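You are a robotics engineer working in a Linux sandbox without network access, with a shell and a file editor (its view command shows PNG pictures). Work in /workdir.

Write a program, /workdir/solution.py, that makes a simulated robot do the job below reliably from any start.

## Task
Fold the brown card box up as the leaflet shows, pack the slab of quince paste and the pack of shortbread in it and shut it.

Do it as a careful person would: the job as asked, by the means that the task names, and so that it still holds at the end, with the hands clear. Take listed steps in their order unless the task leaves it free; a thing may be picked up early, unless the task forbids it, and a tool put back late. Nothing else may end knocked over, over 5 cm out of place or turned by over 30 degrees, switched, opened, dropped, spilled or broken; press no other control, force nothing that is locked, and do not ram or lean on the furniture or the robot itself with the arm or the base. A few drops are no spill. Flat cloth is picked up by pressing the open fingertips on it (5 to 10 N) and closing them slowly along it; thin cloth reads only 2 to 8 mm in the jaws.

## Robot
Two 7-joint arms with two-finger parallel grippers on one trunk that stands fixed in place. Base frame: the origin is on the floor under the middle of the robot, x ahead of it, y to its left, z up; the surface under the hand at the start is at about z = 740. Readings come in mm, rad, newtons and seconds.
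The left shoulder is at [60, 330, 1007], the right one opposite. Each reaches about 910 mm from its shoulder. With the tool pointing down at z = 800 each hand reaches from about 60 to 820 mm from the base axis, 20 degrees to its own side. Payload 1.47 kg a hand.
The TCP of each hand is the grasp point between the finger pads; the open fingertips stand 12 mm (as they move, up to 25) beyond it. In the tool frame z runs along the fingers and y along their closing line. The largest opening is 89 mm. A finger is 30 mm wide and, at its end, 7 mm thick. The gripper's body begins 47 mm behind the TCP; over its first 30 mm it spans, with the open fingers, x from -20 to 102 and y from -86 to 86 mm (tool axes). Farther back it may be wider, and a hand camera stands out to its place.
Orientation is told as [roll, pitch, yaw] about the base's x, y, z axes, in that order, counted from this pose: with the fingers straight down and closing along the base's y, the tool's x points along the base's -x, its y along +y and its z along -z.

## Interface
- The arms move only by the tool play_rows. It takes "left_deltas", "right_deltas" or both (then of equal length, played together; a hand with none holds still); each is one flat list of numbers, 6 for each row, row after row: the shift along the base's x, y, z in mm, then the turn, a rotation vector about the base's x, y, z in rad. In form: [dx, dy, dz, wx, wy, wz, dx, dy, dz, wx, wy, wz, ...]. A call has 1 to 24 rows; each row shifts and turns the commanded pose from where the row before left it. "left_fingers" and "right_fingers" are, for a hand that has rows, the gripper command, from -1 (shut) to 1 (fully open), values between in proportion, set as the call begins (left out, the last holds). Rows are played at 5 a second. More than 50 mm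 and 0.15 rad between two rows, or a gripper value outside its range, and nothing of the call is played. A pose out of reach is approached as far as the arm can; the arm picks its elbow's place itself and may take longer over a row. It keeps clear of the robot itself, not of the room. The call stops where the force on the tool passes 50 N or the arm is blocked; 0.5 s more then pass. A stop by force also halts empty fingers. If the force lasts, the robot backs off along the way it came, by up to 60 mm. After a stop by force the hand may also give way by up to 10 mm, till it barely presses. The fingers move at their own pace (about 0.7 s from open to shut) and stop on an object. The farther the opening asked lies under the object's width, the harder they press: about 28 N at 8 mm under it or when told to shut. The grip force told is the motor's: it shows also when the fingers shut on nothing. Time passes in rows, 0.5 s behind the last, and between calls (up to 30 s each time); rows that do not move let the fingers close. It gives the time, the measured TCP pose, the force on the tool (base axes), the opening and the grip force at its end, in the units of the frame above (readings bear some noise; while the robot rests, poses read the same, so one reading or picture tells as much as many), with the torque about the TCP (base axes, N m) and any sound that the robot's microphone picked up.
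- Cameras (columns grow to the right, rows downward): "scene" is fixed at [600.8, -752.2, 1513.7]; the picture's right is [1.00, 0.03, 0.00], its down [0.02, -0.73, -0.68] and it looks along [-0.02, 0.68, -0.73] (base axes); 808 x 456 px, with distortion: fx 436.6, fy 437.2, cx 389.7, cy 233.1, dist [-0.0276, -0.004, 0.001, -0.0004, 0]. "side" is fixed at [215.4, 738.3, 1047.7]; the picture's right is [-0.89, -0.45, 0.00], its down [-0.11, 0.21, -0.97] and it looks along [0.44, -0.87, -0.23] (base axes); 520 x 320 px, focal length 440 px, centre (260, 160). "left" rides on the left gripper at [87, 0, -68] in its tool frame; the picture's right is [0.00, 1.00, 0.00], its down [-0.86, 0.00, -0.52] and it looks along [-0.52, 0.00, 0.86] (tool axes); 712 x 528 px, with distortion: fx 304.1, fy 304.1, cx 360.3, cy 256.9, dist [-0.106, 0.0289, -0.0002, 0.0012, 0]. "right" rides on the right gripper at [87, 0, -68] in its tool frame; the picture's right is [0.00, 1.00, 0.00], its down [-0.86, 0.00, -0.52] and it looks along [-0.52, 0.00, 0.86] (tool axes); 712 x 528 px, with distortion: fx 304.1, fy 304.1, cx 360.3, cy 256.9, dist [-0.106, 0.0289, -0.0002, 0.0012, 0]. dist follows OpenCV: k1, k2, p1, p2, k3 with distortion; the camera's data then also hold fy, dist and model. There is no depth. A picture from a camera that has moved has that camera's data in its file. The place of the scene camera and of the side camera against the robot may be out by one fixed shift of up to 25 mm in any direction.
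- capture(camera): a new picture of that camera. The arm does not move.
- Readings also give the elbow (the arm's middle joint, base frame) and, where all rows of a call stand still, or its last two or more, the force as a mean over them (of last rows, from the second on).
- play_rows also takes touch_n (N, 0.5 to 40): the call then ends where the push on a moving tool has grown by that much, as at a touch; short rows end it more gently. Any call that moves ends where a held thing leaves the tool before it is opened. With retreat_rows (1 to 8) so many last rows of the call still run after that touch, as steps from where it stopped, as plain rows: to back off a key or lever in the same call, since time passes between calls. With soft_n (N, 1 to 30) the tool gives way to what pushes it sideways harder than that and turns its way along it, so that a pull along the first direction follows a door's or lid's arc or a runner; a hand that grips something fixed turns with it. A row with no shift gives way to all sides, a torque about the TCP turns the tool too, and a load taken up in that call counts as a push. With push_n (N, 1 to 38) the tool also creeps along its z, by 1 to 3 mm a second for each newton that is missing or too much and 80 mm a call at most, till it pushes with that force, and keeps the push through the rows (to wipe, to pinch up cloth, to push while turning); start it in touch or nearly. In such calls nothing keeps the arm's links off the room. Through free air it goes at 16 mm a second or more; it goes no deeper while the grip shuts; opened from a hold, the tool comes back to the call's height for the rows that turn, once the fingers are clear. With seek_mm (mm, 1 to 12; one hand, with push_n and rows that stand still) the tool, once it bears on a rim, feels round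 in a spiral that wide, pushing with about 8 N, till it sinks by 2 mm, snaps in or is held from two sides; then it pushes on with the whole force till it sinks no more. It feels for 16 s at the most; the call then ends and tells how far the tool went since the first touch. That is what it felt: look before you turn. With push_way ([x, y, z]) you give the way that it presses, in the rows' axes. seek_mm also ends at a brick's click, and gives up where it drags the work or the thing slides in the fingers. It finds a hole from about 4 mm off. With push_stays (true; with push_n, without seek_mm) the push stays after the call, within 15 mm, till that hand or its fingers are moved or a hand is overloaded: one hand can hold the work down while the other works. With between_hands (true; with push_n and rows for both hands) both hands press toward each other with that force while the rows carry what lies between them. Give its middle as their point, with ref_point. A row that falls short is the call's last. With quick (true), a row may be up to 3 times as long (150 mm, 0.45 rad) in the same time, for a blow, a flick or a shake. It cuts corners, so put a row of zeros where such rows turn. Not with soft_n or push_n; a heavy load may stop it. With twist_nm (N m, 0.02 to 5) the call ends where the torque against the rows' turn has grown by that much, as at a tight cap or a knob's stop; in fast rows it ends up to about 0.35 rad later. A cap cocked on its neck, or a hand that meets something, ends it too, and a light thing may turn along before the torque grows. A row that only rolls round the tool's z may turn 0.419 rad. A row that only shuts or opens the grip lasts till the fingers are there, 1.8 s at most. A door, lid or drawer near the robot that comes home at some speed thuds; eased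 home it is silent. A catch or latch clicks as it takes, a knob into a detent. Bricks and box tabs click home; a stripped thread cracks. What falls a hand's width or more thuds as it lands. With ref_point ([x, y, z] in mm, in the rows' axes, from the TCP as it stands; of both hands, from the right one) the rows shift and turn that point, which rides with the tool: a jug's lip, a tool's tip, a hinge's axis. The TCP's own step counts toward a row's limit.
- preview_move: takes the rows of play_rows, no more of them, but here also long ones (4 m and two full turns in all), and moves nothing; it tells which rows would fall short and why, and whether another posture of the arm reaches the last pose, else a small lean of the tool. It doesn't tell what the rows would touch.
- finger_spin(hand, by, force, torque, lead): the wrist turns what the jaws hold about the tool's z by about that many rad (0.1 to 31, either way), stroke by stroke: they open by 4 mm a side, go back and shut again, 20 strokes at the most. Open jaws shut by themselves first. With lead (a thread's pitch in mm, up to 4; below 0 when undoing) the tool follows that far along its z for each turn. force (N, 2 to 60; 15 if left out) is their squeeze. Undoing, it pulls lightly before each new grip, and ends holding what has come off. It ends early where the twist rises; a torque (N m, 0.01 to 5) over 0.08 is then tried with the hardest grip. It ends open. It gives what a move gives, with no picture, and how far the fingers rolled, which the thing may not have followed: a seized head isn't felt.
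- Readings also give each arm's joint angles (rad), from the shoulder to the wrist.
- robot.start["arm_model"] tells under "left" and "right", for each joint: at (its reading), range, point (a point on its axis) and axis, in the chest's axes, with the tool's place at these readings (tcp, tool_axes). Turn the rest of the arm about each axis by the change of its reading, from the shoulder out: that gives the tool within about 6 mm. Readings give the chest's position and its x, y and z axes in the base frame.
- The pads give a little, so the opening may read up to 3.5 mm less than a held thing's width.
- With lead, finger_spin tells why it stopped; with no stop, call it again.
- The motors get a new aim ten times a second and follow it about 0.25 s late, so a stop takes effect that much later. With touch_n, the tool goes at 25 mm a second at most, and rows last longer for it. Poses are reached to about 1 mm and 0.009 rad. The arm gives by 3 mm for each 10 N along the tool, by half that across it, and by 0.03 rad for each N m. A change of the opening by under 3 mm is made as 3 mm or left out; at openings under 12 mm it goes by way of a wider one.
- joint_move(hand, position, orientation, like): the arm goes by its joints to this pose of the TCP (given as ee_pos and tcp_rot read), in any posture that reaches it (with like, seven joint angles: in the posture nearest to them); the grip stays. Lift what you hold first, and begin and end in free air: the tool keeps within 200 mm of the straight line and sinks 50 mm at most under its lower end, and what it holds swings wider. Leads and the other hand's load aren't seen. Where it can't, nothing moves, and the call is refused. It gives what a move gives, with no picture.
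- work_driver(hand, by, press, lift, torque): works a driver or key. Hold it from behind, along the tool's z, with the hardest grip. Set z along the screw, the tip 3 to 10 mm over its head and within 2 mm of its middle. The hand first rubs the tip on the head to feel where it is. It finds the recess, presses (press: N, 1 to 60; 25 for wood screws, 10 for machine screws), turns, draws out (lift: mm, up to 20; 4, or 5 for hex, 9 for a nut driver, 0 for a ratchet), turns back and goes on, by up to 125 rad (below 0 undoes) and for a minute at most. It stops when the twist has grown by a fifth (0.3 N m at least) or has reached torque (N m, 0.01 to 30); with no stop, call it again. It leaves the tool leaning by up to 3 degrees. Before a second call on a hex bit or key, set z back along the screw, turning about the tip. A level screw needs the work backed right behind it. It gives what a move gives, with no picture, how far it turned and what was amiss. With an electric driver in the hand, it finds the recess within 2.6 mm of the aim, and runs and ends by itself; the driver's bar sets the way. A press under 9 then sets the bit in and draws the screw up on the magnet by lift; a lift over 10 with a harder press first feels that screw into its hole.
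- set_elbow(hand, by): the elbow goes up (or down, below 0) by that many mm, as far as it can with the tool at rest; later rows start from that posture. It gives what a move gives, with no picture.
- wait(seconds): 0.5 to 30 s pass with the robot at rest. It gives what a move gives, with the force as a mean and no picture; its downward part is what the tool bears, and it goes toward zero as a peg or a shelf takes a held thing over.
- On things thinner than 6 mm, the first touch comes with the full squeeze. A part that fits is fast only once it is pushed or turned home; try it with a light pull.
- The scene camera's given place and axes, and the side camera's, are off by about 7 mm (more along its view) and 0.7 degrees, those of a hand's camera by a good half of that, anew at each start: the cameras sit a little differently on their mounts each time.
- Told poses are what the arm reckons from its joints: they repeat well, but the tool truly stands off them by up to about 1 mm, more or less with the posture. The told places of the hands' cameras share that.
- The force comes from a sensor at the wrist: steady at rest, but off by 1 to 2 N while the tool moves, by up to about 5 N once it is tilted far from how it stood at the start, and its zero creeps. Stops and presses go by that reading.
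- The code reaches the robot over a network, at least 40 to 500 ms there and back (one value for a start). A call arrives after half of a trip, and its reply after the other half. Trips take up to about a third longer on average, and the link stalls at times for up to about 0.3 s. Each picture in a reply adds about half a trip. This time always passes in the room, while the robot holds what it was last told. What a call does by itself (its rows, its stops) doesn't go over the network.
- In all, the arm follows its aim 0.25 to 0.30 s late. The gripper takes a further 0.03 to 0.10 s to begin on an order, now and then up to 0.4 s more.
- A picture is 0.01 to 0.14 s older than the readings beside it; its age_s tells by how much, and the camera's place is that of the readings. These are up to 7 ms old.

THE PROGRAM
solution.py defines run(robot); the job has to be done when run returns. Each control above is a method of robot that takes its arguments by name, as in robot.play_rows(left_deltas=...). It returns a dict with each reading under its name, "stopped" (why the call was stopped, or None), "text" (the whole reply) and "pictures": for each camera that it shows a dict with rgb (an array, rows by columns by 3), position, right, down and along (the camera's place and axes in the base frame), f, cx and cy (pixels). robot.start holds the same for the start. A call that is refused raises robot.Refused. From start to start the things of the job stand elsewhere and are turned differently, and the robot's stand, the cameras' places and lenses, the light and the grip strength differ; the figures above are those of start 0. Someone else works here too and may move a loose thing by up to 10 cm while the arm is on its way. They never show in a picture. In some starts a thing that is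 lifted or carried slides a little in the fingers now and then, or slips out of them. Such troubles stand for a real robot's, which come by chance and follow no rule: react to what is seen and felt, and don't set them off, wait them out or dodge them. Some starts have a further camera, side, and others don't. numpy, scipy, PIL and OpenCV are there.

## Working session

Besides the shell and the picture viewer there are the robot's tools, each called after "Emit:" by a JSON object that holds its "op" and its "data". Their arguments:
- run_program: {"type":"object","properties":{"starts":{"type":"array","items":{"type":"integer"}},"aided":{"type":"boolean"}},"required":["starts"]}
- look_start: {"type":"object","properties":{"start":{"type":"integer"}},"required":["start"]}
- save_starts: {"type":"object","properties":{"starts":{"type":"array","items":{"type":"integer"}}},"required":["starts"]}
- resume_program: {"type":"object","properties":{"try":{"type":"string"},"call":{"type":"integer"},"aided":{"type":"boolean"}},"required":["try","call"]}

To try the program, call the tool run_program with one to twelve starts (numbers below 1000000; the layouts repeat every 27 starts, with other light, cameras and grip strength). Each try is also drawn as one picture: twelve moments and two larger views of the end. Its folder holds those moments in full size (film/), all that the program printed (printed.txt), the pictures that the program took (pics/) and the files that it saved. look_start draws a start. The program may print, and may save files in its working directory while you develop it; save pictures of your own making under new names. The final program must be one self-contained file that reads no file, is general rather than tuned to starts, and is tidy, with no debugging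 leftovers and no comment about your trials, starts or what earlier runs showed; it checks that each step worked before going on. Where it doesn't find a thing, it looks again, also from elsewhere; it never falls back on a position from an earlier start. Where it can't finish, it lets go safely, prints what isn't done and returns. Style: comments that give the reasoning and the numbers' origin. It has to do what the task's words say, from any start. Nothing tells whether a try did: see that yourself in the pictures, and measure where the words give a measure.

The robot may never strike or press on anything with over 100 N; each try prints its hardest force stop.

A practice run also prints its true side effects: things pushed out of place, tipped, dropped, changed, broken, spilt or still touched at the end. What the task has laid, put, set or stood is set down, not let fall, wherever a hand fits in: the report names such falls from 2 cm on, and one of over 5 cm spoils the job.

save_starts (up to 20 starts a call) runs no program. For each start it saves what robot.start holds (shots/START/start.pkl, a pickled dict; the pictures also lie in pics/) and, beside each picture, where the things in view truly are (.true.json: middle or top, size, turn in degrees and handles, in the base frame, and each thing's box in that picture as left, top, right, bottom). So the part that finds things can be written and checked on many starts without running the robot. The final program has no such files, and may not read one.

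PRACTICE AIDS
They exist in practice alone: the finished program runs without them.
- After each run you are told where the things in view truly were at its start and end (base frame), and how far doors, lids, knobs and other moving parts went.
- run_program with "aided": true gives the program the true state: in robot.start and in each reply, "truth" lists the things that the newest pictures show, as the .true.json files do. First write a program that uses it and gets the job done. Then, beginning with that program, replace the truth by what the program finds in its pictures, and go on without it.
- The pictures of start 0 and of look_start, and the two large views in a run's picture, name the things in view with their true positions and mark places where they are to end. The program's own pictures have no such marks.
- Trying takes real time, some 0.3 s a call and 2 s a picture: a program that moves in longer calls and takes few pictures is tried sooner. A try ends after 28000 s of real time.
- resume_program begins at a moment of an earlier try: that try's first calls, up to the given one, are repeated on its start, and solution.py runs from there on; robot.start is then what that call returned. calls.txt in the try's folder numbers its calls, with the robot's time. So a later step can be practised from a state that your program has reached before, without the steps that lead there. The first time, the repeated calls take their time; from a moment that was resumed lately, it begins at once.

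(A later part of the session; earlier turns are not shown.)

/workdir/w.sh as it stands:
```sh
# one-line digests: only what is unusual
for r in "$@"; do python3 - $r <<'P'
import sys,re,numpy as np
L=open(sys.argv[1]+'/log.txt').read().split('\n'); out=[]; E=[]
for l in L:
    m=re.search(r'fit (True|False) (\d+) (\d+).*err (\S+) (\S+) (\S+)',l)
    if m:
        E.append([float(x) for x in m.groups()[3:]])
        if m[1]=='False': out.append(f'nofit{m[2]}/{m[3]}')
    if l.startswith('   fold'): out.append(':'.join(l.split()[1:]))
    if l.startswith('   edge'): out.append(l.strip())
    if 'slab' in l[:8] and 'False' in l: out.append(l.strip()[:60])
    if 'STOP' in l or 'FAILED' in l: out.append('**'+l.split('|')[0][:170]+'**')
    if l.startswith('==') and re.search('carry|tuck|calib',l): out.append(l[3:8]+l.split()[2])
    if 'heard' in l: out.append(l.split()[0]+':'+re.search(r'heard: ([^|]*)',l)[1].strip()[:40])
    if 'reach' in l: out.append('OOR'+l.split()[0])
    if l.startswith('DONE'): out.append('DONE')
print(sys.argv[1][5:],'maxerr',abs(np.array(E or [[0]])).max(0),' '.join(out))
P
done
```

```bash
cd /workdir; sh w.sh runs/055*; cat > j.py <<'P'
import json,numpy as np,sys
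for d in sys.argv[1:]:
    R=[json.loads(l) for l in open(d+'/joints.jsonl')]
    for k,n in((2,'L'),(3,'R')):
        J=np.array([r[k] for r in R])[3:]; out=[]; prev=0
        for r in R[3:]:
            f=int(abs(r[k][0])>1.9)
            if f!=prev: out.append(f"{r[0]}{r[1].split(':')[0][:8]}{'+' if f else '-'}"); prev=f
        print(d[5:],n,'min',J.min(0).round(1),'max',J.max(0).round(1),' '.join(out[:8]))
P
python3 j.py runs/055*
```

```text
055_start33 maxerr [5.5 1.9 1.3] edge 462.0 calib24 Sf:81.7:0.43 nofit4/42 Sn:84.3:0.43 EnF:87.5:0.44 EfF:84.6:0.50 OOR114 EfB:89.8:0.47 EnB:90.1:0.48 TO:42.6:25.00 tuck_167 **177 tuck_inner_wall:1087 Hf(-1 1 2) F(0 -82 11) f(-1 0 0) w16 STOP stopped in row 4 (left hand): the force on the tool passed i ** 181:click, click Wf:90.3:0.36 Wn:91.9:0.46 FL:63.1:41.00 BA:21.5:36.00 carry300 carry319 BA:22.4:64.00 LI:89.8:120.00 DONE
055_start35 maxerr [4.1 1.4 0.9] edge 454.0 calib38 Sf:81.3:0.43 nofit8/23 Sn:84.7:0.46 EnF:90.9:0.41 EfF:89.7:0.48 EfB:86.4:0.48 EnB:85.0:0.44 TO:42.0:23.00 tuck_181 200:click, click Wf:91.4:0.41 Wn:92.6:0.46 FL:63.7:42.00 BA:21.9:34.00 carry299 carry318 BA:21.7:69.00 LI:90.0:108.00 DONE
055_start39 maxerr [3.3 2.9 0.9] edge 454.0 calib46 Sf:81.5:0.33 nofit9/63 Sn:85.3:0.39 EnF:87.1:0.41 EfF:91.6:0.33 EfB:88.0:0.41 EnB:90.5:0.41 TO:43.1:28.00 tuck_188 206:click, click TOUCH Wf:90.3:0.43 Wn:92.5:0.48 FL:63.9:41.00 BA:22.1:34.00 carry318 carry337 BA:22.5:74.00 LI:86.2:31.00 DONE
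055_start45 maxerr [2.9 2.6 0.9] edge 402.0 calib55 Sf:82.4:0.32 nofit19/20 Sn:83.8:0.37 EnF:90.3:0.40 EfF:86.7:0.41 EfB:89.0:0.44 EnB:85.2:0.43 TO:44.0:27.00 tuck_197 216:click, click Wf:92.7:0.40 Wn:90.4:0.31 FL:63.6:34.00 BA:22.3:33.50 carry315 carry335 BA:32.6:47.50 LI:91.9:57.00 DONE
055_start33 L min [-0.2 -0.4 -0.5  0.8 -0.4  0.2 -0.8] max [0.8 1.1 0.6 2.7 0.8 1.8 2.3] 
055_start33 R min [ 0.3 -1.7 -2.4  0.6 -1.7  0.2 -0.8] max [ 3.1  1.2 -0.1  2.5  0.6  2.   3. ] 22survey+ 134park- 142prise+ 156raise_fr- 158raise_fr+ 168tuck_inn- 170tuck_inn+ 189park-
055_start35 L min [ 0.  -0.4 -0.7  0.8 -0.2  0.2 -1.7] max [0.9 1.1 0.1 2.6 0.9 1.7 2.2] 
055_start35 R min [-0.1 -0.4 -0.6  0.6 -0.3  0.2 -1.3] max [0.9 1.2 0.2 2.6 0.9 1.5 2.3] 
055_start39 L min [-0.  -0.4 -0.9  0.9 -0.2  0.2 -1.5] max [ 1.1  1.1 -0.   2.6  1.   1.8  2.2] 
055_start39 R min [-0.2 -0.4 -0.5  0.7 -0.3  0.2 -1.3] max [0.8 1.1 0.3 2.7 0.9 1.5 2.4] 
055_start45 L min [ 0.  -1.  -2.4  1.  -0.9  0.2 -1.5] max [2.8 1.2 0.  2.8 1.4 1.3 2.6] 328grasp+ 346park- 349hold+ 359shut_lid- 362shut_lid+ 364shut_lid-
055_start45 R min [-0.1 -0.4 -0.7  1.3 -0.5  0.2 -0.8] max [1.  0.8 0.3 2.9 0.9 1.7 2.6] 
```

```bash
cd /workdir; for r in 33 39 45 35; do awk '/== tuck_inner_wall/{f=1} /== fold_wings/{f=0} f' runs/055_start$r/log.txt | sed -n '7,21p' | grep -v "park\|==\|fit" | cut -c1-250 | sed 's/S[nf].\(8[0-9]\|90\|79\) \?//g; s/E[nf][FB].\(8[0-9]\|9[012]\) \?//g; s/tuck_inner_wall//; s/J\[[^]]*\]//; s/-0\([ )]\)/0\1/g; s/ t0 / /'; echo; done; tail -32 runs/055_start45/log.txt | head -14| cut -c1-260
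```

```text
173 :1084 Hf(0 2 27) F(0 -67 5) f(0 2 1) w41  | 567 -118 0 FR=89 TO=97 IN=46 
174 :1087 Hf(0 2 27) F(0 -73 5) f(1 1 -1) w30 LEFT | 567 -118 0 FR=89 TO=97 IN=61 
175 :1087 Hf(0 2 27) F(0 -73 5) f(1 3 -4) w30  | 567 -118 0 FR=89 TO=96 IN=61 
176 :1087 Hf(-1 2 28) F(-1 -77 6) f(1 3 -5) w22  | 566 -118 0 t1 FR=89 TO=83 IN=84 
177 :1087 Hf(-1 1 2) F(0 -82 11) f(-1 0 0) w16 STOP stopped in row 4 (left hand): the force on the tool passed i | 566 -118 0 FR=90 TO=78 IN=101 
178 :1087 H(-2 25 8) f(-2 2 27) w0  | 566 -118 0 FR=90 TO=79 IN=100 
179 :1087 Hf(-2 2 27) F(-1 -81 13) f(-1 0 0) w16  | 566 -118 0 FR=90 TO=80 IN=100 
180 :1087 Hf(-1 1 28) F(0 -83 12) f(-1 2 -1) w10  
181 :1087 Hf(-1 1 28) F(0 -83 12) f(-2 2 1) w9 heard: click, click  
182 :1089 Hf(0 0 27) F(0 -83 12) f(-1 1 28) w9  
183 :1090 Hf(-1 1 28) F(0 -83 12) f(0 0 0) w30  | 566 -118 0 FR=90 TO=81 IN=98 
184 :1091 Hf(-1 1 28) F(-3 -86 89) f(0 0 0) w30  
186 press_tabs_home:1098 Hf(-1 1 28) F(-1 -82 64) f(-1 0 0) w0  

194 :1084 Hf(-1 2 28) F(0 -67 5) f(1 0 3) w42  | 561 -117 0 FR=90 TO=98 IN=45 
195 :1087 Hf(-1 2 28) F(-1 -74 4) f(0 -1 -4) w29  | 561 -117 0 FR=89 TO=96 IN=63 
196 :1087 Hf(-1 3 29) F(0 -78 6) f(0 -1 -9) w21  | 561 -117 0 t1 FR=89 TO=80 IN=88 
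197 :1087 Hf(0 2 26) F(1 -80 13) f(-1 0 -1) w16 LEFT | 561 -117 0 FR=89 TO=74 IN=98 
198 :1087 Hf(0 2 26) F(1 -80 13) f(2 0 -2) w16  
199 :1087 Hf(0 1 26) F(1 -84 14) f(1 -1 1) w9  | 561 -117 0 FR=90 TO=73 IN=107 
200 :1087 Hf(0 1 26) F(1 -84 14) f(0 -1 5) w9  | 561 -117 0 FR=90 TO=74 IN=107 
201 :1089 Hf(1 1 26) F(1 -84 13) f(2 -1 27) w9  | 561 -117 0 FR=90 TO=74 IN=106 
202 :1090 Hf(0 1 26) F(1 -84 13) f(0 -1 0) w30  | 561 -117 0 FR=90 TO=77 IN=102 
203 :1091 Hf(0 1 26) F(-6 -85 89) f(0 0 0) w30  
205 press_tabs_home:1098 Hf(0 1 26) F(-2 -81 66) f(0 0 0) w0  
206 press_tabs_home:1100 Hf(1 1 26) F(-2 -81 59) f(0 0 0) w0 heard: click, click TOUCH | 561 -117 0 FR=90 TO=81 IN=98 
207 press_tabs_home:1104 Hf(1 2 26) F(-2 -81 119) f(0 0 0) w0  

203 :1084 F(-1 -68 5) f(-1 0 2) w41 Hf(-2 3 28)  | 508 117 0 FR=90 TO=98 IN=46 
204 :1087 F(-2 -74 4) f(1 2 -4) w31 Hf(-2 3 28)  | 508 117 0 FR=89 TO=96 IN=60 
205 :1087 F(0 -79 10) f(2 0 -1) w21 Hf(-2 2 28) LEFT | 508 117 0 FR=89 TO=76 IN=90 
206 :1087 F(0 -79 10) f(0 -2 -1) w22 Hf(-2 2 28)  | 508 117 0 FR=89 TO=78 IN=88 
207 :1087 F(-1 -81 11) f(0 -3 -6) w17 Hf(-2 2 28)  | 507 117 1 FR=89 TO=76 IN=95 
208 :1087 F(0 -84 12) f(-1 -3 -4) w10 Hf(-2 2 28)  | 508 117 0 FR=90 TO=69 IN=109 
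209 :1087 F(0 -85 12) f(-3 -4 -2) w9 Hf(0 1 26)  | 508 117 0 FR=90 TO=71 IN=109 
210 :1089 F(0 -84 11) f(-1 -3 28) w9 Hf(0 1 26)  | 508 117 0 FR=90 TO=75 IN=105 
211 :1090 F(-1 -84 11) f(0 0 0) w30 Hf(0 1 27)  | 508 117 0 FR=90 TO=77 IN=102 
212 :1091 F(-5 -84 90) f(0 0 0) w30 Hf(-1 2 27)  
214 press_tabs_home:1098 F(-1 -82 67) f(0 0 0) w0 Hf(0 1 27)  | 508 117 0 FR=90 TO=78 IN=102 
215 press_tabs_home:1100 F(-1 -81 58) f(0 0 0) w0 Hf(0 1 27) TOUCH | 508 117 0 FR=90 TO=80 IN=99 
216 press_tabs_home:1103 F(-1 -81 57) f(1 1 10) w0 Hf(0 1 26) heard: click, click  

187 :1084 Hf(0 2 28) F(0 -69 5) f(1 0 2) w42  
188 :1087 Hf(0 2 28) F(-1 -74 4) f(-1 2 0) w31  | 563 -107 0 FR=89 TO=96 IN=60 
189 :1087 Hf(0 2 28) F(-1 -79 5) f(0 3 0) w23  | 562 -108 -1 FR=89 TO=83 IN=82 
190 :1087 Hf(0 1 27) F(0 -82 11) f(0 1 -2) w17 LEFT | 562 -108 -1 FR=89 TO=74 IN=98 
191 :1087 Hf(0 1 27) F(0 -82 12) f(-1 -3 -3) w17  
192 :1087 Hf(0 1 27) F(0 -84 12) f(-2 -1 0) w14  | 562 -108 -1 FR=90 TO=70 IN=105 
193 :1087 Hf(0 1 28) F(0 -86 12) f(-3 -3 0) w9  | 563 -108 -1 FR=90 TO=71 IN=109 
194 :1089 Hf(1 0 27) F(0 -86 11) f(-2 -3 27) w9  | 563 -108 -1 FR=90 TO=73 IN=107 
195 :1090 Hf(1 1 27) F(0 -86 11) f(0 0 0) w30  | 563 -108 -1 FR=90 TO=75 IN=104 
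196 :1091 Hf(1 1 27) F(-6 -84 89) f(0 0 0) w30  | 563 -108 -1 FR=90 TO=76 IN=103 
198 press_tabs_home:1098 Hf(0 1 28) F(-2 -81 65) f(0 0 0) w0  
199 press_tabs_home:1100 Hf(0 1 27) F(-1 -81 59) f(0 0 0) w0 TOUCH | 563 -108 -1 FR=90 TO=78 IN=101 
200 press_tabs_home:1103 Hf(1 1 27) F(-1 -81 59) f(2 1 10) w0 heard: click, click  | 563 -108 -1 FR=90 TO=81 IN=98 

343 carry_in:1231 F(0 39 5) f(-0 0 1) w59  
344 carry_in:1232 F(0 38 105) f(-0 -1 1) w59  
   slab pack True 0.79 509 78 1 true 511 78 751 1.0 tilt 0
346 park:890 F(-20 -309 200) f(-0 -0 1) w59  | 507 116 0 t0 FR=90 TO=81 IN=98 BA=23 FL=58 Sn=89 Wn=91 EnF=90 EnB?88 Sf=89 Wf=92 EfF=90 EfB?88
== shut_lid 346 943s
347 hold:901 F(0 -88 148) f(1 -0 -1) w30  | 507 116 0 t0 FR=90 TO=81 IN=98 BA=23 FL=58 Sn=89 Wn=91 EnF=90 EnB=88 Sf=89 Wf?92 EfF=90 EfB=88
   fit True 127 153 moved -1.3 -0.7 -0.0 err 0.8 0.1 0.4 
349 hold:910 F(-0 -88 65) f(0 0 0) w30  
350 hold:911 F(-0 -88 57) f(-0 -0 1) w30 TOUCH 
351 hold:913 F(-1 -90 54) f(-1 -4 20) w30  | 507 115 0 t0 FR=90 TO=81 IN=98 BA=23 FL=58 Sn=89 Wn=91 EnF=91 EnB=88 Sf=89 Wf?92 EfF=91 EfB=88
352 shut_lid:1290 Ff(-1 -4 20) H(-1 389 163) f(-0 0 0) w88  | 507 115 0 t0 FR=90 TO=81 IN=98 BA=23 FL=58 Sn=89 Wn?91 EnF=91 EnB=88 Sf=89 Wf?92 EfF=91 EfB=88
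   fold BA 32.6 47.50
354 shut_lid:1294 Ff(-1 -4 20) H(1 374 19) f(0 0 0) w88  | 507 115 0 t0 FR=90 TO=81 IN=98 BA?23 FL=58 Sn=89 Wn=91 EnF=91 EnB=88 Sf=89 Wf=92 EfF=91 EfB?88
355 shut_lid:1295 Ff(-1 -3 19) H(-0 193 139) f(-0 1 -0) w88  | 507 115 0 t0 FR=90 TO=81 IN=98 BA=65 LI=8 FL=62 Sn=89 Wn=91 EnF=91 EnB?88 Sf=89 Wf=92 EfF=91 EfB?88
```

```bash
cd /workdir; cat p2.py p3.py
```

```text
# ------------------------------------------------------------------------------------------------
# The things. Box axes: origin under the middle of the base, u across the blank and away from the
# robot, v along it towards the lid, z up. The sizes are measured from pictures of the flat blank.

CARD = 3.0              # thickness
HALF = 86.6             # from the middle of the base to its four creases
WALL = 54.9             # height of the walls between creases
RIM = WALL + CARD       # height of the folded front wall's top
EAR_HINGE = 83.2        # v of the creases between the sides and their ears
LID_HALF = 82.0         # u of the wings' creases
LID = 163.1             # from the lid's crease to the flap's
LID_END = HALF + WALL + LID
WING, FLAP = 46.7, 46.7
INNER_HINGE, INNER_END = 148.6, 201.2   # -v of the inner wall's crease and of its edge
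SLAB = vec(125.0, 52.0, 17.0)           # both goods


def both_sides(half):
    return half + [(-u, v) for u, v in half[::-1]]


def make_panels():
    """name: (parent, point on the crease, way out from the crease, outline), all as it lies flat."""
    top = HALF + WALL
    panels = {
        'base': (None, (0, 0), (0, 1), both_sides([(HALF, -HALF), (HALF, HALF)])),
        'front': ('base', (0, -HALF), (0, -1), both_sides([(HALF, -top), (HALF, -HALF)])),
        'top': ('front', (0, -top), (0, -1), both_sides([(83.6, -INNER_HINGE), (83.6, -top)])),
        'inner': ('top', (0, -INNER_HINGE), (0, -1), both_sides([(80.5, -INNER_END), (83.6, -INNER_HINGE)])),
        'back': ('base', (0, HALF), (0, 1), both_sides([(HALF, HALF), (HALF, top)])),
        'lid': ('back', (0, top), (0, 1), both_sides([(83.1, top), (83.1, LID_END)])),
        'flap': ('lid', (0, LID_END), (0, 1), both_sides([(77.3, LID_END), (65.2, LID_END + FLAP)])),
    }
    side = vec((HALF, -EAR_HINGE), (top, -EAR_HINGE), (top, EAR_HINGE), (HALF, EAR_HINGE))
    ear = vec((89, EAR_HINGE), (139.5, EAR_HINGE), (139.5, 123), (129.4, 143), (89, 143))
    wing = vec((0, 146), (10, 150.2), (26, 163.8), (39, 184), (WING, 200.4), (WING, 279.8), (0, 298.4)) + (LID_HALF, 0)
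    tab = vec((27, -INNER_END), (60, -INNER_END), (60, -204), (27, -204))
    for su in (-1, 1):
        panels['side', su] = ('base', (su * HALF, 0), (su, 0), side * (su, 1))
        panels['wing', su] = ('lid', (su * LID_HALF, 0), (su, 0), wing * (su, 1))
        panels['tab', su] = ('inner', (0, -INNER_END), (0, -1), tab * (su, 1))
        for sv in (-1, 1):
            panels['ear', su, sv] = (('side', su), (0, sv * EAR_HINGE), (0, sv), ear * (su, sv))
    return {name: (parent, vec(*at, 0), vec(*out, 0), np.c_[outline, np.zeros(len(outline))])
            for name, (parent, at, out, outline) in panels.items()}


def rim_of(outline, spacing=5.0):
    """Points along a panel's edges on both of its faces, and the way the edge runs at each."""
    points, ways = [], []
    for start, end in zip(outline, np.roll(outline, -1, 0)):
        way, length = unit(end - start), np.linalg.norm(end - start)
        for along in np.linspace(3, length - 3, max(1, int(length / spacing))):
            points += [start + along * way + face * CARD / 2 * UP for face in (-1, 1)]
            ways += [way, way]
    return np.array(points), np.array(ways)


PANELS = make_panels()
RIMS = {name: rim_of(panel[3]) for name, panel in PANELS.items()}


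class Box:
    """Where the box lies and how far each crease is folded.

    The blank is the same on both sides of its long axis. So where the lid points to the robot's
    right, the box axes are simply mirrored (`mirror` is -1) and the hands swap their parts.
    """

    def __init__(self, place=(0.0, 0.0, 0.0), mirror=1.0):
        self.place = vec(*place)    # x, y, yaw
        self.mirror = mirror
        self.folds = dict.fromkeys(PANELS, 0.0)

    def is_flat(self):
        return not any(self.folds.values())

    def axes(self):
        return turn(self.place[2]) * (1.0, self.mirror, 1.0)

    def world(self, points):
        return np.asarray(points, float) @ self.axes().T + (*self.place[:2], TABLE)

    def local(self, place):
        """A level place in box axes."""
        return (place[:2] - self.place[:2]) @ self.axes()[:2, :2]

    def pose(self, point, spin, lean=(0.0, 0.0), width=0.0, offset=(0.0, 0.0)):
        """As hand_pose, with everything given in box axes."""
        pose = hand_pose(point, spin, lean, width, offset)
        return np.r_[self.world(pose[:3]), self.mirror * spin + self.place[2], self.axes()[:2, :2] @ pose[4:]]

    def frames(self):
        """For each panel the rotation and shift that take its flat mid-plane to the robot's axes."""
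        frames = {None: (self.axes(), self.world(CARD / 2 * UP))}
        for name, (parent, at, out, _) in PANELS.items():
            rotation, shift = frames[parent]
            fold = turn(self.folds[name], np.cross(out, UP))
            frames[name] = (rotation @ fold, shift + rotation @ (at - fold @ at))
        del frames[None]
        return frames

    def outlines(self):
        return [PANELS[name][3] @ rotation.T + shift for name, (rotation, shift) in self.frames().items()]

    def rim(self):
        frames = self.frames().items()
        return (np.vstack([RIMS[name][0] @ rotation.T + shift for name, (rotation, shift) in frames]),
                np.vstack([RIMS[name][1] @ rotation.T for name, (rotation, _) in frames]))

    def in_line(self, eye, points, beyond=np.inf):
        """Which of the rays from the eye through these points meet card, short of `beyond` times their length."""
        meets = np.zeros(len(points), bool)
        for name, (rotation, shift) in self.frames().items():
            outline = PANELS[name][3]
            start, rays = (eye - shift) @ rotation, (points - eye) @ rotation
            inwards = np.cross(UP, np.roll(outline, -1, 0) - outline)
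            inwards *= np.sign(inwards[0] @ (outline[2] - outline[0]))
            for face in (-CARD / 2, CARD / 2):
                reach = (face - start[2]) / (rays[:, 2] + 1e-9)
                inside = (start + reach[:, None] * rays) @ inwards.T >= (outline * inwards).sum(1)
                meets |= inside.all(1) & (reach > 0) & (reach < beyond)
        return meets


# How the goods look from above: rectangles (half length, half width) one over the other, each with
# its colour as told under "Seeing". Both have a white sleeve; the shortbread's has a framed label.
QUINCE = [((62.5, 26), (0.7, 0.1, -1.1)), ((31.5, 26), (-0.04, 0.2, -0.05))]
SHORTBREAD = [((62.5, 26), (-0.01, 0.09, 0.02)), ((31.5, 26), (-0.03, 0.19, 0.0)), ((30.5, 22.5), (0.06, 0.02, -0.15)),
              ((29.2, 21.2), (0.18, 0.03, -0.42)), ((27.7, 19.7), (0.09, 0.02, -0.24))]


class Slab:
    """One of the goods: its name, its place (x, y, yaw) and the height of what it lies on."""

    def __init__(self, name, looks):
        self.name, self.looks = name, looks
        self.place = None
        self.floor = 0.0

    def top(self):
        return TABLE + self.floor + SLAB[2]

    def point(self, height, along=0.0):
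        return np.r_[self.place[:2] + along * polar(self.place[2]), TABLE + self.floor + height]

    def outlines(self):
        corners = vec((1, 1, 0), (-1, 1, 0), (-1, -1, 0), (1, -1, 0)) * SLAB / 2
        return [corners @ turn(self.place[2]).T + self.point(SLAB[2])]


# ------------------------------------------------------------------------------------------------
# Seeing. Colours are logarithms (red over green, blue over green, green) less those of the table,
# which takes out each camera's cast and the light's strength.

CELL = 4.0                                  # the table is mapped from above in cells of this size
MAP_X, MAP_Y = np.meshgrid(np.arange(200, 1050, CELL), np.arange(-850, 850, CELL), indexing='ij')
FLUTE = 7.7                                 # pitch of the flutes that show in the card's cut edges
WARMTH = vec(1.0, 0.35, 0.0)                # 0 on the table, in its shadows too, and 0.13 on card


def painted(outlines):
    """The map's cells that these outlines cover."""
    mask = np.zeros(MAP_X.shape, np.uint8)
    for outline in outlines:
        cells = (outline[:, 1::-1] - (MAP_Y[0, 0], MAP_X[0, 0])) / CELL
        cv2.fillConvexPoly(mask, np.round(cells * 16).astype(np.int32), 1, cv2.LINE_8, 4)
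    return mask > 0


def distance_to(mask):
    return CELL * cv2.distanceTransform((~mask).astype(np.uint8), cv2.DIST_L2, 5)


def is_table(colours):
    return (abs(colours @ WARMTH) < 0.06) & (abs(colours[..., 1]) < 0.17) & (colours[..., 2] > -1.0)


def is_card(colours):
    return (colours @ WARMTH > 0.07) & (colours[..., 2] > -1.7)


def cardness(colours):
    """1 on card, -1 on the table, 0 on anything else."""
    return (is_card(colours) * 1.0 - is_table(colours))[..., None]


def toned(colours):
    """Colours weighted so that hue counts most, and neither glare nor deep shade outweighs the rest."""
    return np.nan_to_num(np.clip(colours, (-0.15, -0.15, -0.9), (0.3, 0.3, 0.3)) * (3.0, 3.0, 1.0))


def grid(halves, cell):
    """Level points, `cell` apart, out to these distances along x and y."""
    x, y = np.meshgrid(*[cell * np.arange(-(half // cell), half // cell + 1) for half in halves], indexing='ij')
    return np.dstack([x, y, np.zeros(x.shape)])


def box_pattern(box):
    """The box from above: 1 in a band inside its outline, -1 in a band outside."""
    upright = Box()
    upright.folds = box.folds
    points = grid((170, 380), CELL) + TABLE * UP
    card = upright.in_line(1e5 * UP, points.reshape(-1, 3)).reshape(points.shape[:2])
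    card = cv2.morphologyEx(card.astype(np.uint8), cv2.MORPH_CLOSE, np.ones((3, 3))) > 0
    return (np.where(card, 1.0, -1.0) * (distance_to(card) + distance_to(~card) <= 24))[..., None]


def slab_pattern(slab, cell):
    """A slab from above, with 7 mm of the shaded table or card round it."""
    points = abs(grid(SLAB[:2] / 2 + 7, cell)[..., :2])
    pattern = vec(0.03, -0.03, -0.3) if slab.floor == 0 else vec(0.12, 0.03, -0.8)
    for halves, colour in slab.looks:
        share = np.clip((halves - points) / cell + 0.5, 0, 1).prod(2)[..., None]
        pattern = (1 - share) * pattern + share * colour
    return toned(pattern)


class Camera:
    """What is learnt about a hand's camera: how it sits off its told place, and the table's colour."""

    def __init__(self):
        self.mount = np.zeros(6)    # shift in mm and turn in degrees, in its own axes
        self.table = np.zeros(3)


class Picture:
    def __init__(self, data, camera):
        self.data, self.camera = data, camera
        logs = np.log(cv2.GaussianBlur(data['rgb'].astype(np.float32), (0, 0), 0.7) + 8)
        self.logs = np.dstack([logs[..., 0] - logs[..., 1], logs[..., 2] - logs[..., 1], logs[..., 1]])

    def frame(self):
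        axes = np.array([self.data[key] for key in ('right', 'down', 'along')], float).T
        return self.data['position'] + axes @ self.camera.mount[:3], axes @ turn(1.0, self.camera.mount[3:])

    def pixels(self, points):
        eye, axes = self.frame()
        seen = (points - eye) @ axes
        depth = np.maximum(seen[..., 2], 1e-3)
        x, y = np.clip(seen[..., 0] / depth, -3, 3), np.clip(seen[..., 1] / depth, -3, 3)
        k1, k2, p1, p2, k3 = self.data.get('dist', np.zeros(5))
        r = x * x + y * y
        gain = 1 + r * (k1 + r * (k2 + r * k3))
        x, y = x * gain + 2 * p1 * x * y + p2 * (r + 2 * x * x), y * gain + p1 * (r + 2 * y * y) + 2 * p2 * x * y
        return np.stack([self.data['cx'] + self.data['f'] * x, self.data['cy'] + self.data.get('fy', self.data['f']) * y], -1)

    def colours(self, pixels):
        """The colours at a table of pixels; NaN outside the picture."""
        logs = cv2.remap(self.logs, pixels.astype(np.float32), None, cv2.INTER_LINEAR, borderValue=(np.nan,) * 3)
        return logs - self.camera.table

    def from_above(self, height):
        return self.colours(self.pixels(np.dstack([MAP_X, MAP_Y, np.full(MAP_X.shape, TABLE + height)])))

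    def learn_table(self):
        """The table is the yellower half of what lies straight under the outlook."""
        middle = self.from_above(0)[(MAP_X > 500) & (MAP_X < 750) & (abs(MAP_Y) < 550)] + self.camera.table
        middle = middle[middle[:, 1] < -0.12]
        yellow = middle[:, 2] - 4 * middle[:, 0]
        self.camera.table = np.median(middle[yellow > np.median(yellow)], 0)

    def match(self, pattern, feature, cell, centre, span, yaws):
        """Best correlation of a level pattern within `span` of a point, and its place (x, y, yaw)."""
        points = grid(span + cell * (np.array(pattern.shape[:2]) // 2), cell)
        results = []
        for yaw in yaws:
            view = feature(self.colours(self.pixels(centre + points @ turn(yaw).T)))
            scores = cv2.matchTemplate(view.astype(np.float32), pattern.astype(np.float32), cv2.TM_CCOEFF_NORMED)
            best = np.unravel_index(scores.argmax(), scores.shape)
            spot = centre + turn(yaw) @ points[tuple(np.add(best, np.array(pattern.shape[:2]) // 2))]
            results.append((float(scores[best]), np.r_[spot[:2], yaw]))
        return max(results, key=lambda result: result[0])

    def find_slab(self, slab, centre, span):
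        """Search coarsely, then finely. Returns the correlation, or 0 if the hues are wrong, and the place."""
        place = np.r_[centre, 0.0]
        for cell, turns in ((CELL, np.arange(0, 180, 7.5)), (2.0, np.arange(-6, 7, 1.5)), (1.0, np.arange(-1.5, 2, 0.5))):
            pattern = slab_pattern(slab, cell)
            score, place = self.match(pattern, toned, cell, np.r_[place[:2], slab.top()], span, place[2] + turns)
            span = 2 * cell
        points = grid(SLAB[:2] / 2 + 7, cell) @ turn(place[2]).T + (*place[:2], slab.top())
        hues = (toned(self.colours(self.pixels(points))) - pattern)[7:-7, 7:-7, :2]
        return score * (np.median(np.linalg.norm(hues, axis=2)) < 0.42), place

    def flutes(self, box, name):
        """Contrast of the row of flutes along where the model has this panel's outer edge."""
        corners = PANELS[name][3]
        corners = corners[abs(corners[:, 0]) == abs(corners[:, 0]).max()]
        edge = np.linspace(*corners, int(np.linalg.norm(corners[1] - corners[0]) / (FLUTE / 8)))[4:-4]
        rotation, shift = box.frames()[name]
        light = self.colours(self.pixels(edge @ rotation.T + shift)[None])[0, :, 2]
        ripple = np.minimum(abs(light[4:-4] - (light[:-8] + light[8:]) / 2), 0.5)
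        seen = np.isfinite(ripple) & (np.maximum(light[4:-4], light[8:]) > -1.3)
        return ripple[seen].sum() / max(seen.sum(), len(ripple) / 2)

    def find_edges(self, box, table_edge, reach):
        """Look for card's edge against the table within `reach` pixels of the model's outline.

        Returns the numbers of the rim's points that were found, their pixels and the outline's
        normals there, and how many points ought to have been found.
        """
        eye, _ = self.frame()
        points, ways = box.rim()
        outwards = np.cross(ways, points - eye)
        outwards /= np.linalg.norm(outwards, axis=1)[:, None]
        outwards[box.in_line(eye, points + 0.2 * outwards)] *= -1
        behind = eye + (points - eye) * (eye[2] - TABLE) / np.maximum(eye[2] - points[:, 2:], 1)
        at = self.pixels(points)
        good = (behind[:, 0] > table_edge + 4) & np.all((at > 8) & (at < vec(*self.logs.shape[1::-1]) - 8), 1)
        good &= np.linalg.norm(points - eye, axis=1) < 450 + (eye[2] - TABLE) / 2
        for gap in (0.2, 3, 7):
            good &= ~box.in_line(eye, points + gap * outwards)
        numbers = np.flatnonzero(good)
        if len(numbers) == 0:
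            return numbers, np.zeros((0, 2)), np.zeros((0, 2)), 0
        at = at[numbers]
        along = self.pixels(points[numbers] + ways[numbers]) - at
        along /= np.linalg.norm(along, axis=1)[:, None]
        normals = along[:, ::-1] * (1, -1)
        normals *= np.sign(((self.pixels(points[numbers] + outwards[numbers]) - at) * normals).sum(1))[:, None]

        offsets = np.arange(-reach - 5, reach + 6)
        lines = at[:, None] + offsets[:, None] * normals[:, None]
        profiles = np.mean([self.colours(lines + shift * along[:, None]) for shift in (-3, -1, 1, 3)], 0)
        means = (profiles[:, :-2] + profiles[:, 1:-1] + profiles[:, 2:]) / 3
        inside, outside = means[:, :-8], means[:, 8:]
        warmth = np.minimum(profiles @ WARMTH, 0.14)
        steps = (warmth[:, 3:-7] + warmth[:, 4:-6] - warmth[:, 6:-4] - warmth[:, 7:-3]) / 2
        steps = np.where(is_card(inside) & is_table(outside), steps, 0)
        best = steps.argmax(1)
        rows = np.arange(len(best))
        before, peak, after = (steps[rows, np.clip(best + k, 0, 2 * reach)] for k in (-1, 0, 1))
        offsets = best - reach + (after - before) / (2 * (2 * peak - before - after) + 1e-9)
        found = peak > 0.04
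        unhidden = np.nanmin(means[:, reach:reach + 9, 2], axis=1) > -1.7       # the hands are black
        return numbers[found], (at + offsets[:, None] * normals)[found], normals[found], int((unhidden | found).sum())


class Eyes:
    """The two hand cameras, and what they have shown of the table."""

    def __init__(self, rig):
        self.rig = rig
        self.cameras = {'left': Camera(), 'right': Camera()}
        self.table_edge = None      # its x; the edge runs along y
        self.bare = None            # the map's cells where nothing stands

    def take(self, arm):
        return Picture(self.rig.call('capture', camera=arm.name)['pictures'][arm.name], self.cameras[arm.name])

    def map_table(self, pictures):
        if self.table_edge is None:
            for picture in pictures:
                picture.learn_table()
        self.bare = np.any([is_table(picture.from_above(0)) for picture in pictures], 0)
        if self.table_edge is None:
            # The blank may hide much of the edge, so the nearer cells count.
            bare = cv2.morphologyEx(self.bare.astype(np.uint8), cv2.MORPH_OPEN, np.ones((7, 3)))[:, abs(MAP_Y[0]) < 600]
            self.table_edge = np.percentile(MAP_X[bare.argmax(0)[bare.any(0)], 0], 25) - CELL / 2

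    def fit(self, box, pictures, share, doubt=(4.0, 4.0, 1.5), mounts=False):
        """Move the model till its outline lies on the card's edges in the pictures.

        `doubt` is how far the box's place may be off. The bent creases are fitted too, and if asked
        the cameras' mounts. Returns False, and changes nothing, unless `share` of the outline is found.
        """
        folds = [name for name in PANELS if box.folds[name]]
        cameras = list(self.cameras.values()) if mounts else []
        start = np.r_[box.place, [box.folds[name] for name in folds], np.ravel([camera.mount for camera in cameras])]
        doubt = np.r_[doubt, [3.0] * len(folds), [4.0, 4.0, 4.0, 0.3, 0.3, 0.3] * len(cameras)]

        def misses(values):
            box.place = values[:3]
            box.folds.update(zip(folds, values[3:]))
            for camera, mount in zip(cameras, values[3 + len(folds):].reshape(-1, 6)):
                camera.mount = mount
            points = box.rim()[0]
            return np.concatenate([((picture.pixels(points[numbers]) - pixels) * normals).sum(1)
                                   for picture, (numbers, pixels, normals, _) in zip(pictures, edges)])

        values = start
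        for reach in (24, 14, 7, 4) if mounts else (14, 7, 4):
            edges = [picture.find_edges(box, self.table_edge, reach) for picture in pictures]
            slopes = np.array([misses(values + step) - misses(values - step) for step in np.diag(doubt / 20)]).T * 10
            miss, change, off = misses(values), np.zeros(len(values)), (values - start) / doubt
            for scale in np.geomspace(reach / 2, 1.0, 8):
                # Neighbouring points share their errors, so ten of them count as one with 1 pixel of doubt.
                weights = 0.1 / (1 + ((miss + slopes @ change) / scale) ** 2)
                change = -np.linalg.solve((slopes.T * weights) @ slopes + np.eye(len(values)), (slopes.T * weights) @ miss + off)
            values = values + change * doubt
            miss = misses(values)
        self.counts = (abs(miss) < 2.5).sum(), sum(edge[3] for edge in edges)
        if (abs(miss) < 2.5).sum() >= max(20, share * sum(edge[3] for edge in edges)):
            return True
        misses(start)
        return False

    def find_box(self, box, pictures):
        """Find the box in pictures from the outlook, wherever it lies."""
        flat = box.is_flat()
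        if not flat and self.fit(box, pictures, 0.5):
            return True
        yaws = np.arange(0, 360, 4) if flat else box.place[2] + 90 * (1 - box.mirror) + np.arange(-48, 49, 4)
        matches = [picture.match(box_pattern(box), cardness, CELL, vec(600, 0, TABLE + CARD), 400, yaws) for picture in pictures]
        x, y, yaw = max(matches, key=lambda match: match[0])[1]
        box.place, box.mirror = vec(x, y, wrapped(yaw, 180)), 1.0 if abs(wrapped(yaw)) < 90 else -1.0
        return self.fit(box, pictures, 0.7 if flat else 0.5, (15.0, 15.0, 4.0), mounts=flat)

    def find_slab(self, slab, pictures, centre, span, least=0.42):
        """Look for a slab within `span` of a place; its own place changes only if it is found."""
        score, place = max((picture.find_slab(slab, centre, span) for picture in pictures), key=lambda match: match[0])
        self.score = score
        if score > least:
            slab.place = place
        return score > least

    def measure_fold(self, box, name, picture, angles):
        """Try the angles for one crease, and keep the best. Returns it, or None if none fits.

        Sides, ears and wings are told by the flutes in their outer edge (contrast 0.25 to 0.5,
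        against 0.17 where there is no edge); the other panels by their outline.
        """
        before, fluted, scores = box.folds[name], not isinstance(name, str), []
        for box.folds[name] in angles:
            scores.append(picture.flutes(box, name) if fluted else len(picture.find_edges(box, self.table_edge, 2)[0]))
        scores = np.array(scores, float) - (0 if fluted else np.median(scores))
        self.score = scores.max()
        if scores.max() < (0.19 if fluted else 8):
            box.folds[name] = before
            return None
        weights = np.maximum(scores - 0.7 * scores.max(), 0)
        box.folds[name] = weights @ angles / weights.sum()
        return box.folds[name]
```

```bash
cd /workdir
ls *.png pics | head -30; ls runs | head -12; ls runs/001*/ runs/002*/ runs/003*/ 2>/dev/null | head -60; find . -name "*leaf*" | head
```

```text
m.png

pics:
leaf003.png
leaf006.png
m.png
rect.png
scenes0.png
scenes1.png
scenes2.png
003_start0
004_start9
005_start9
006_start9
007_start9
008_start9
009_start9
010_start9
011_start9
012_start9
013_start9
014_start9
runs/003_start0/:
calls.txt
film
film.png
pics
printed.txt
solution.py
./pics/leaf003.png
./pics/leaf006.png
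```

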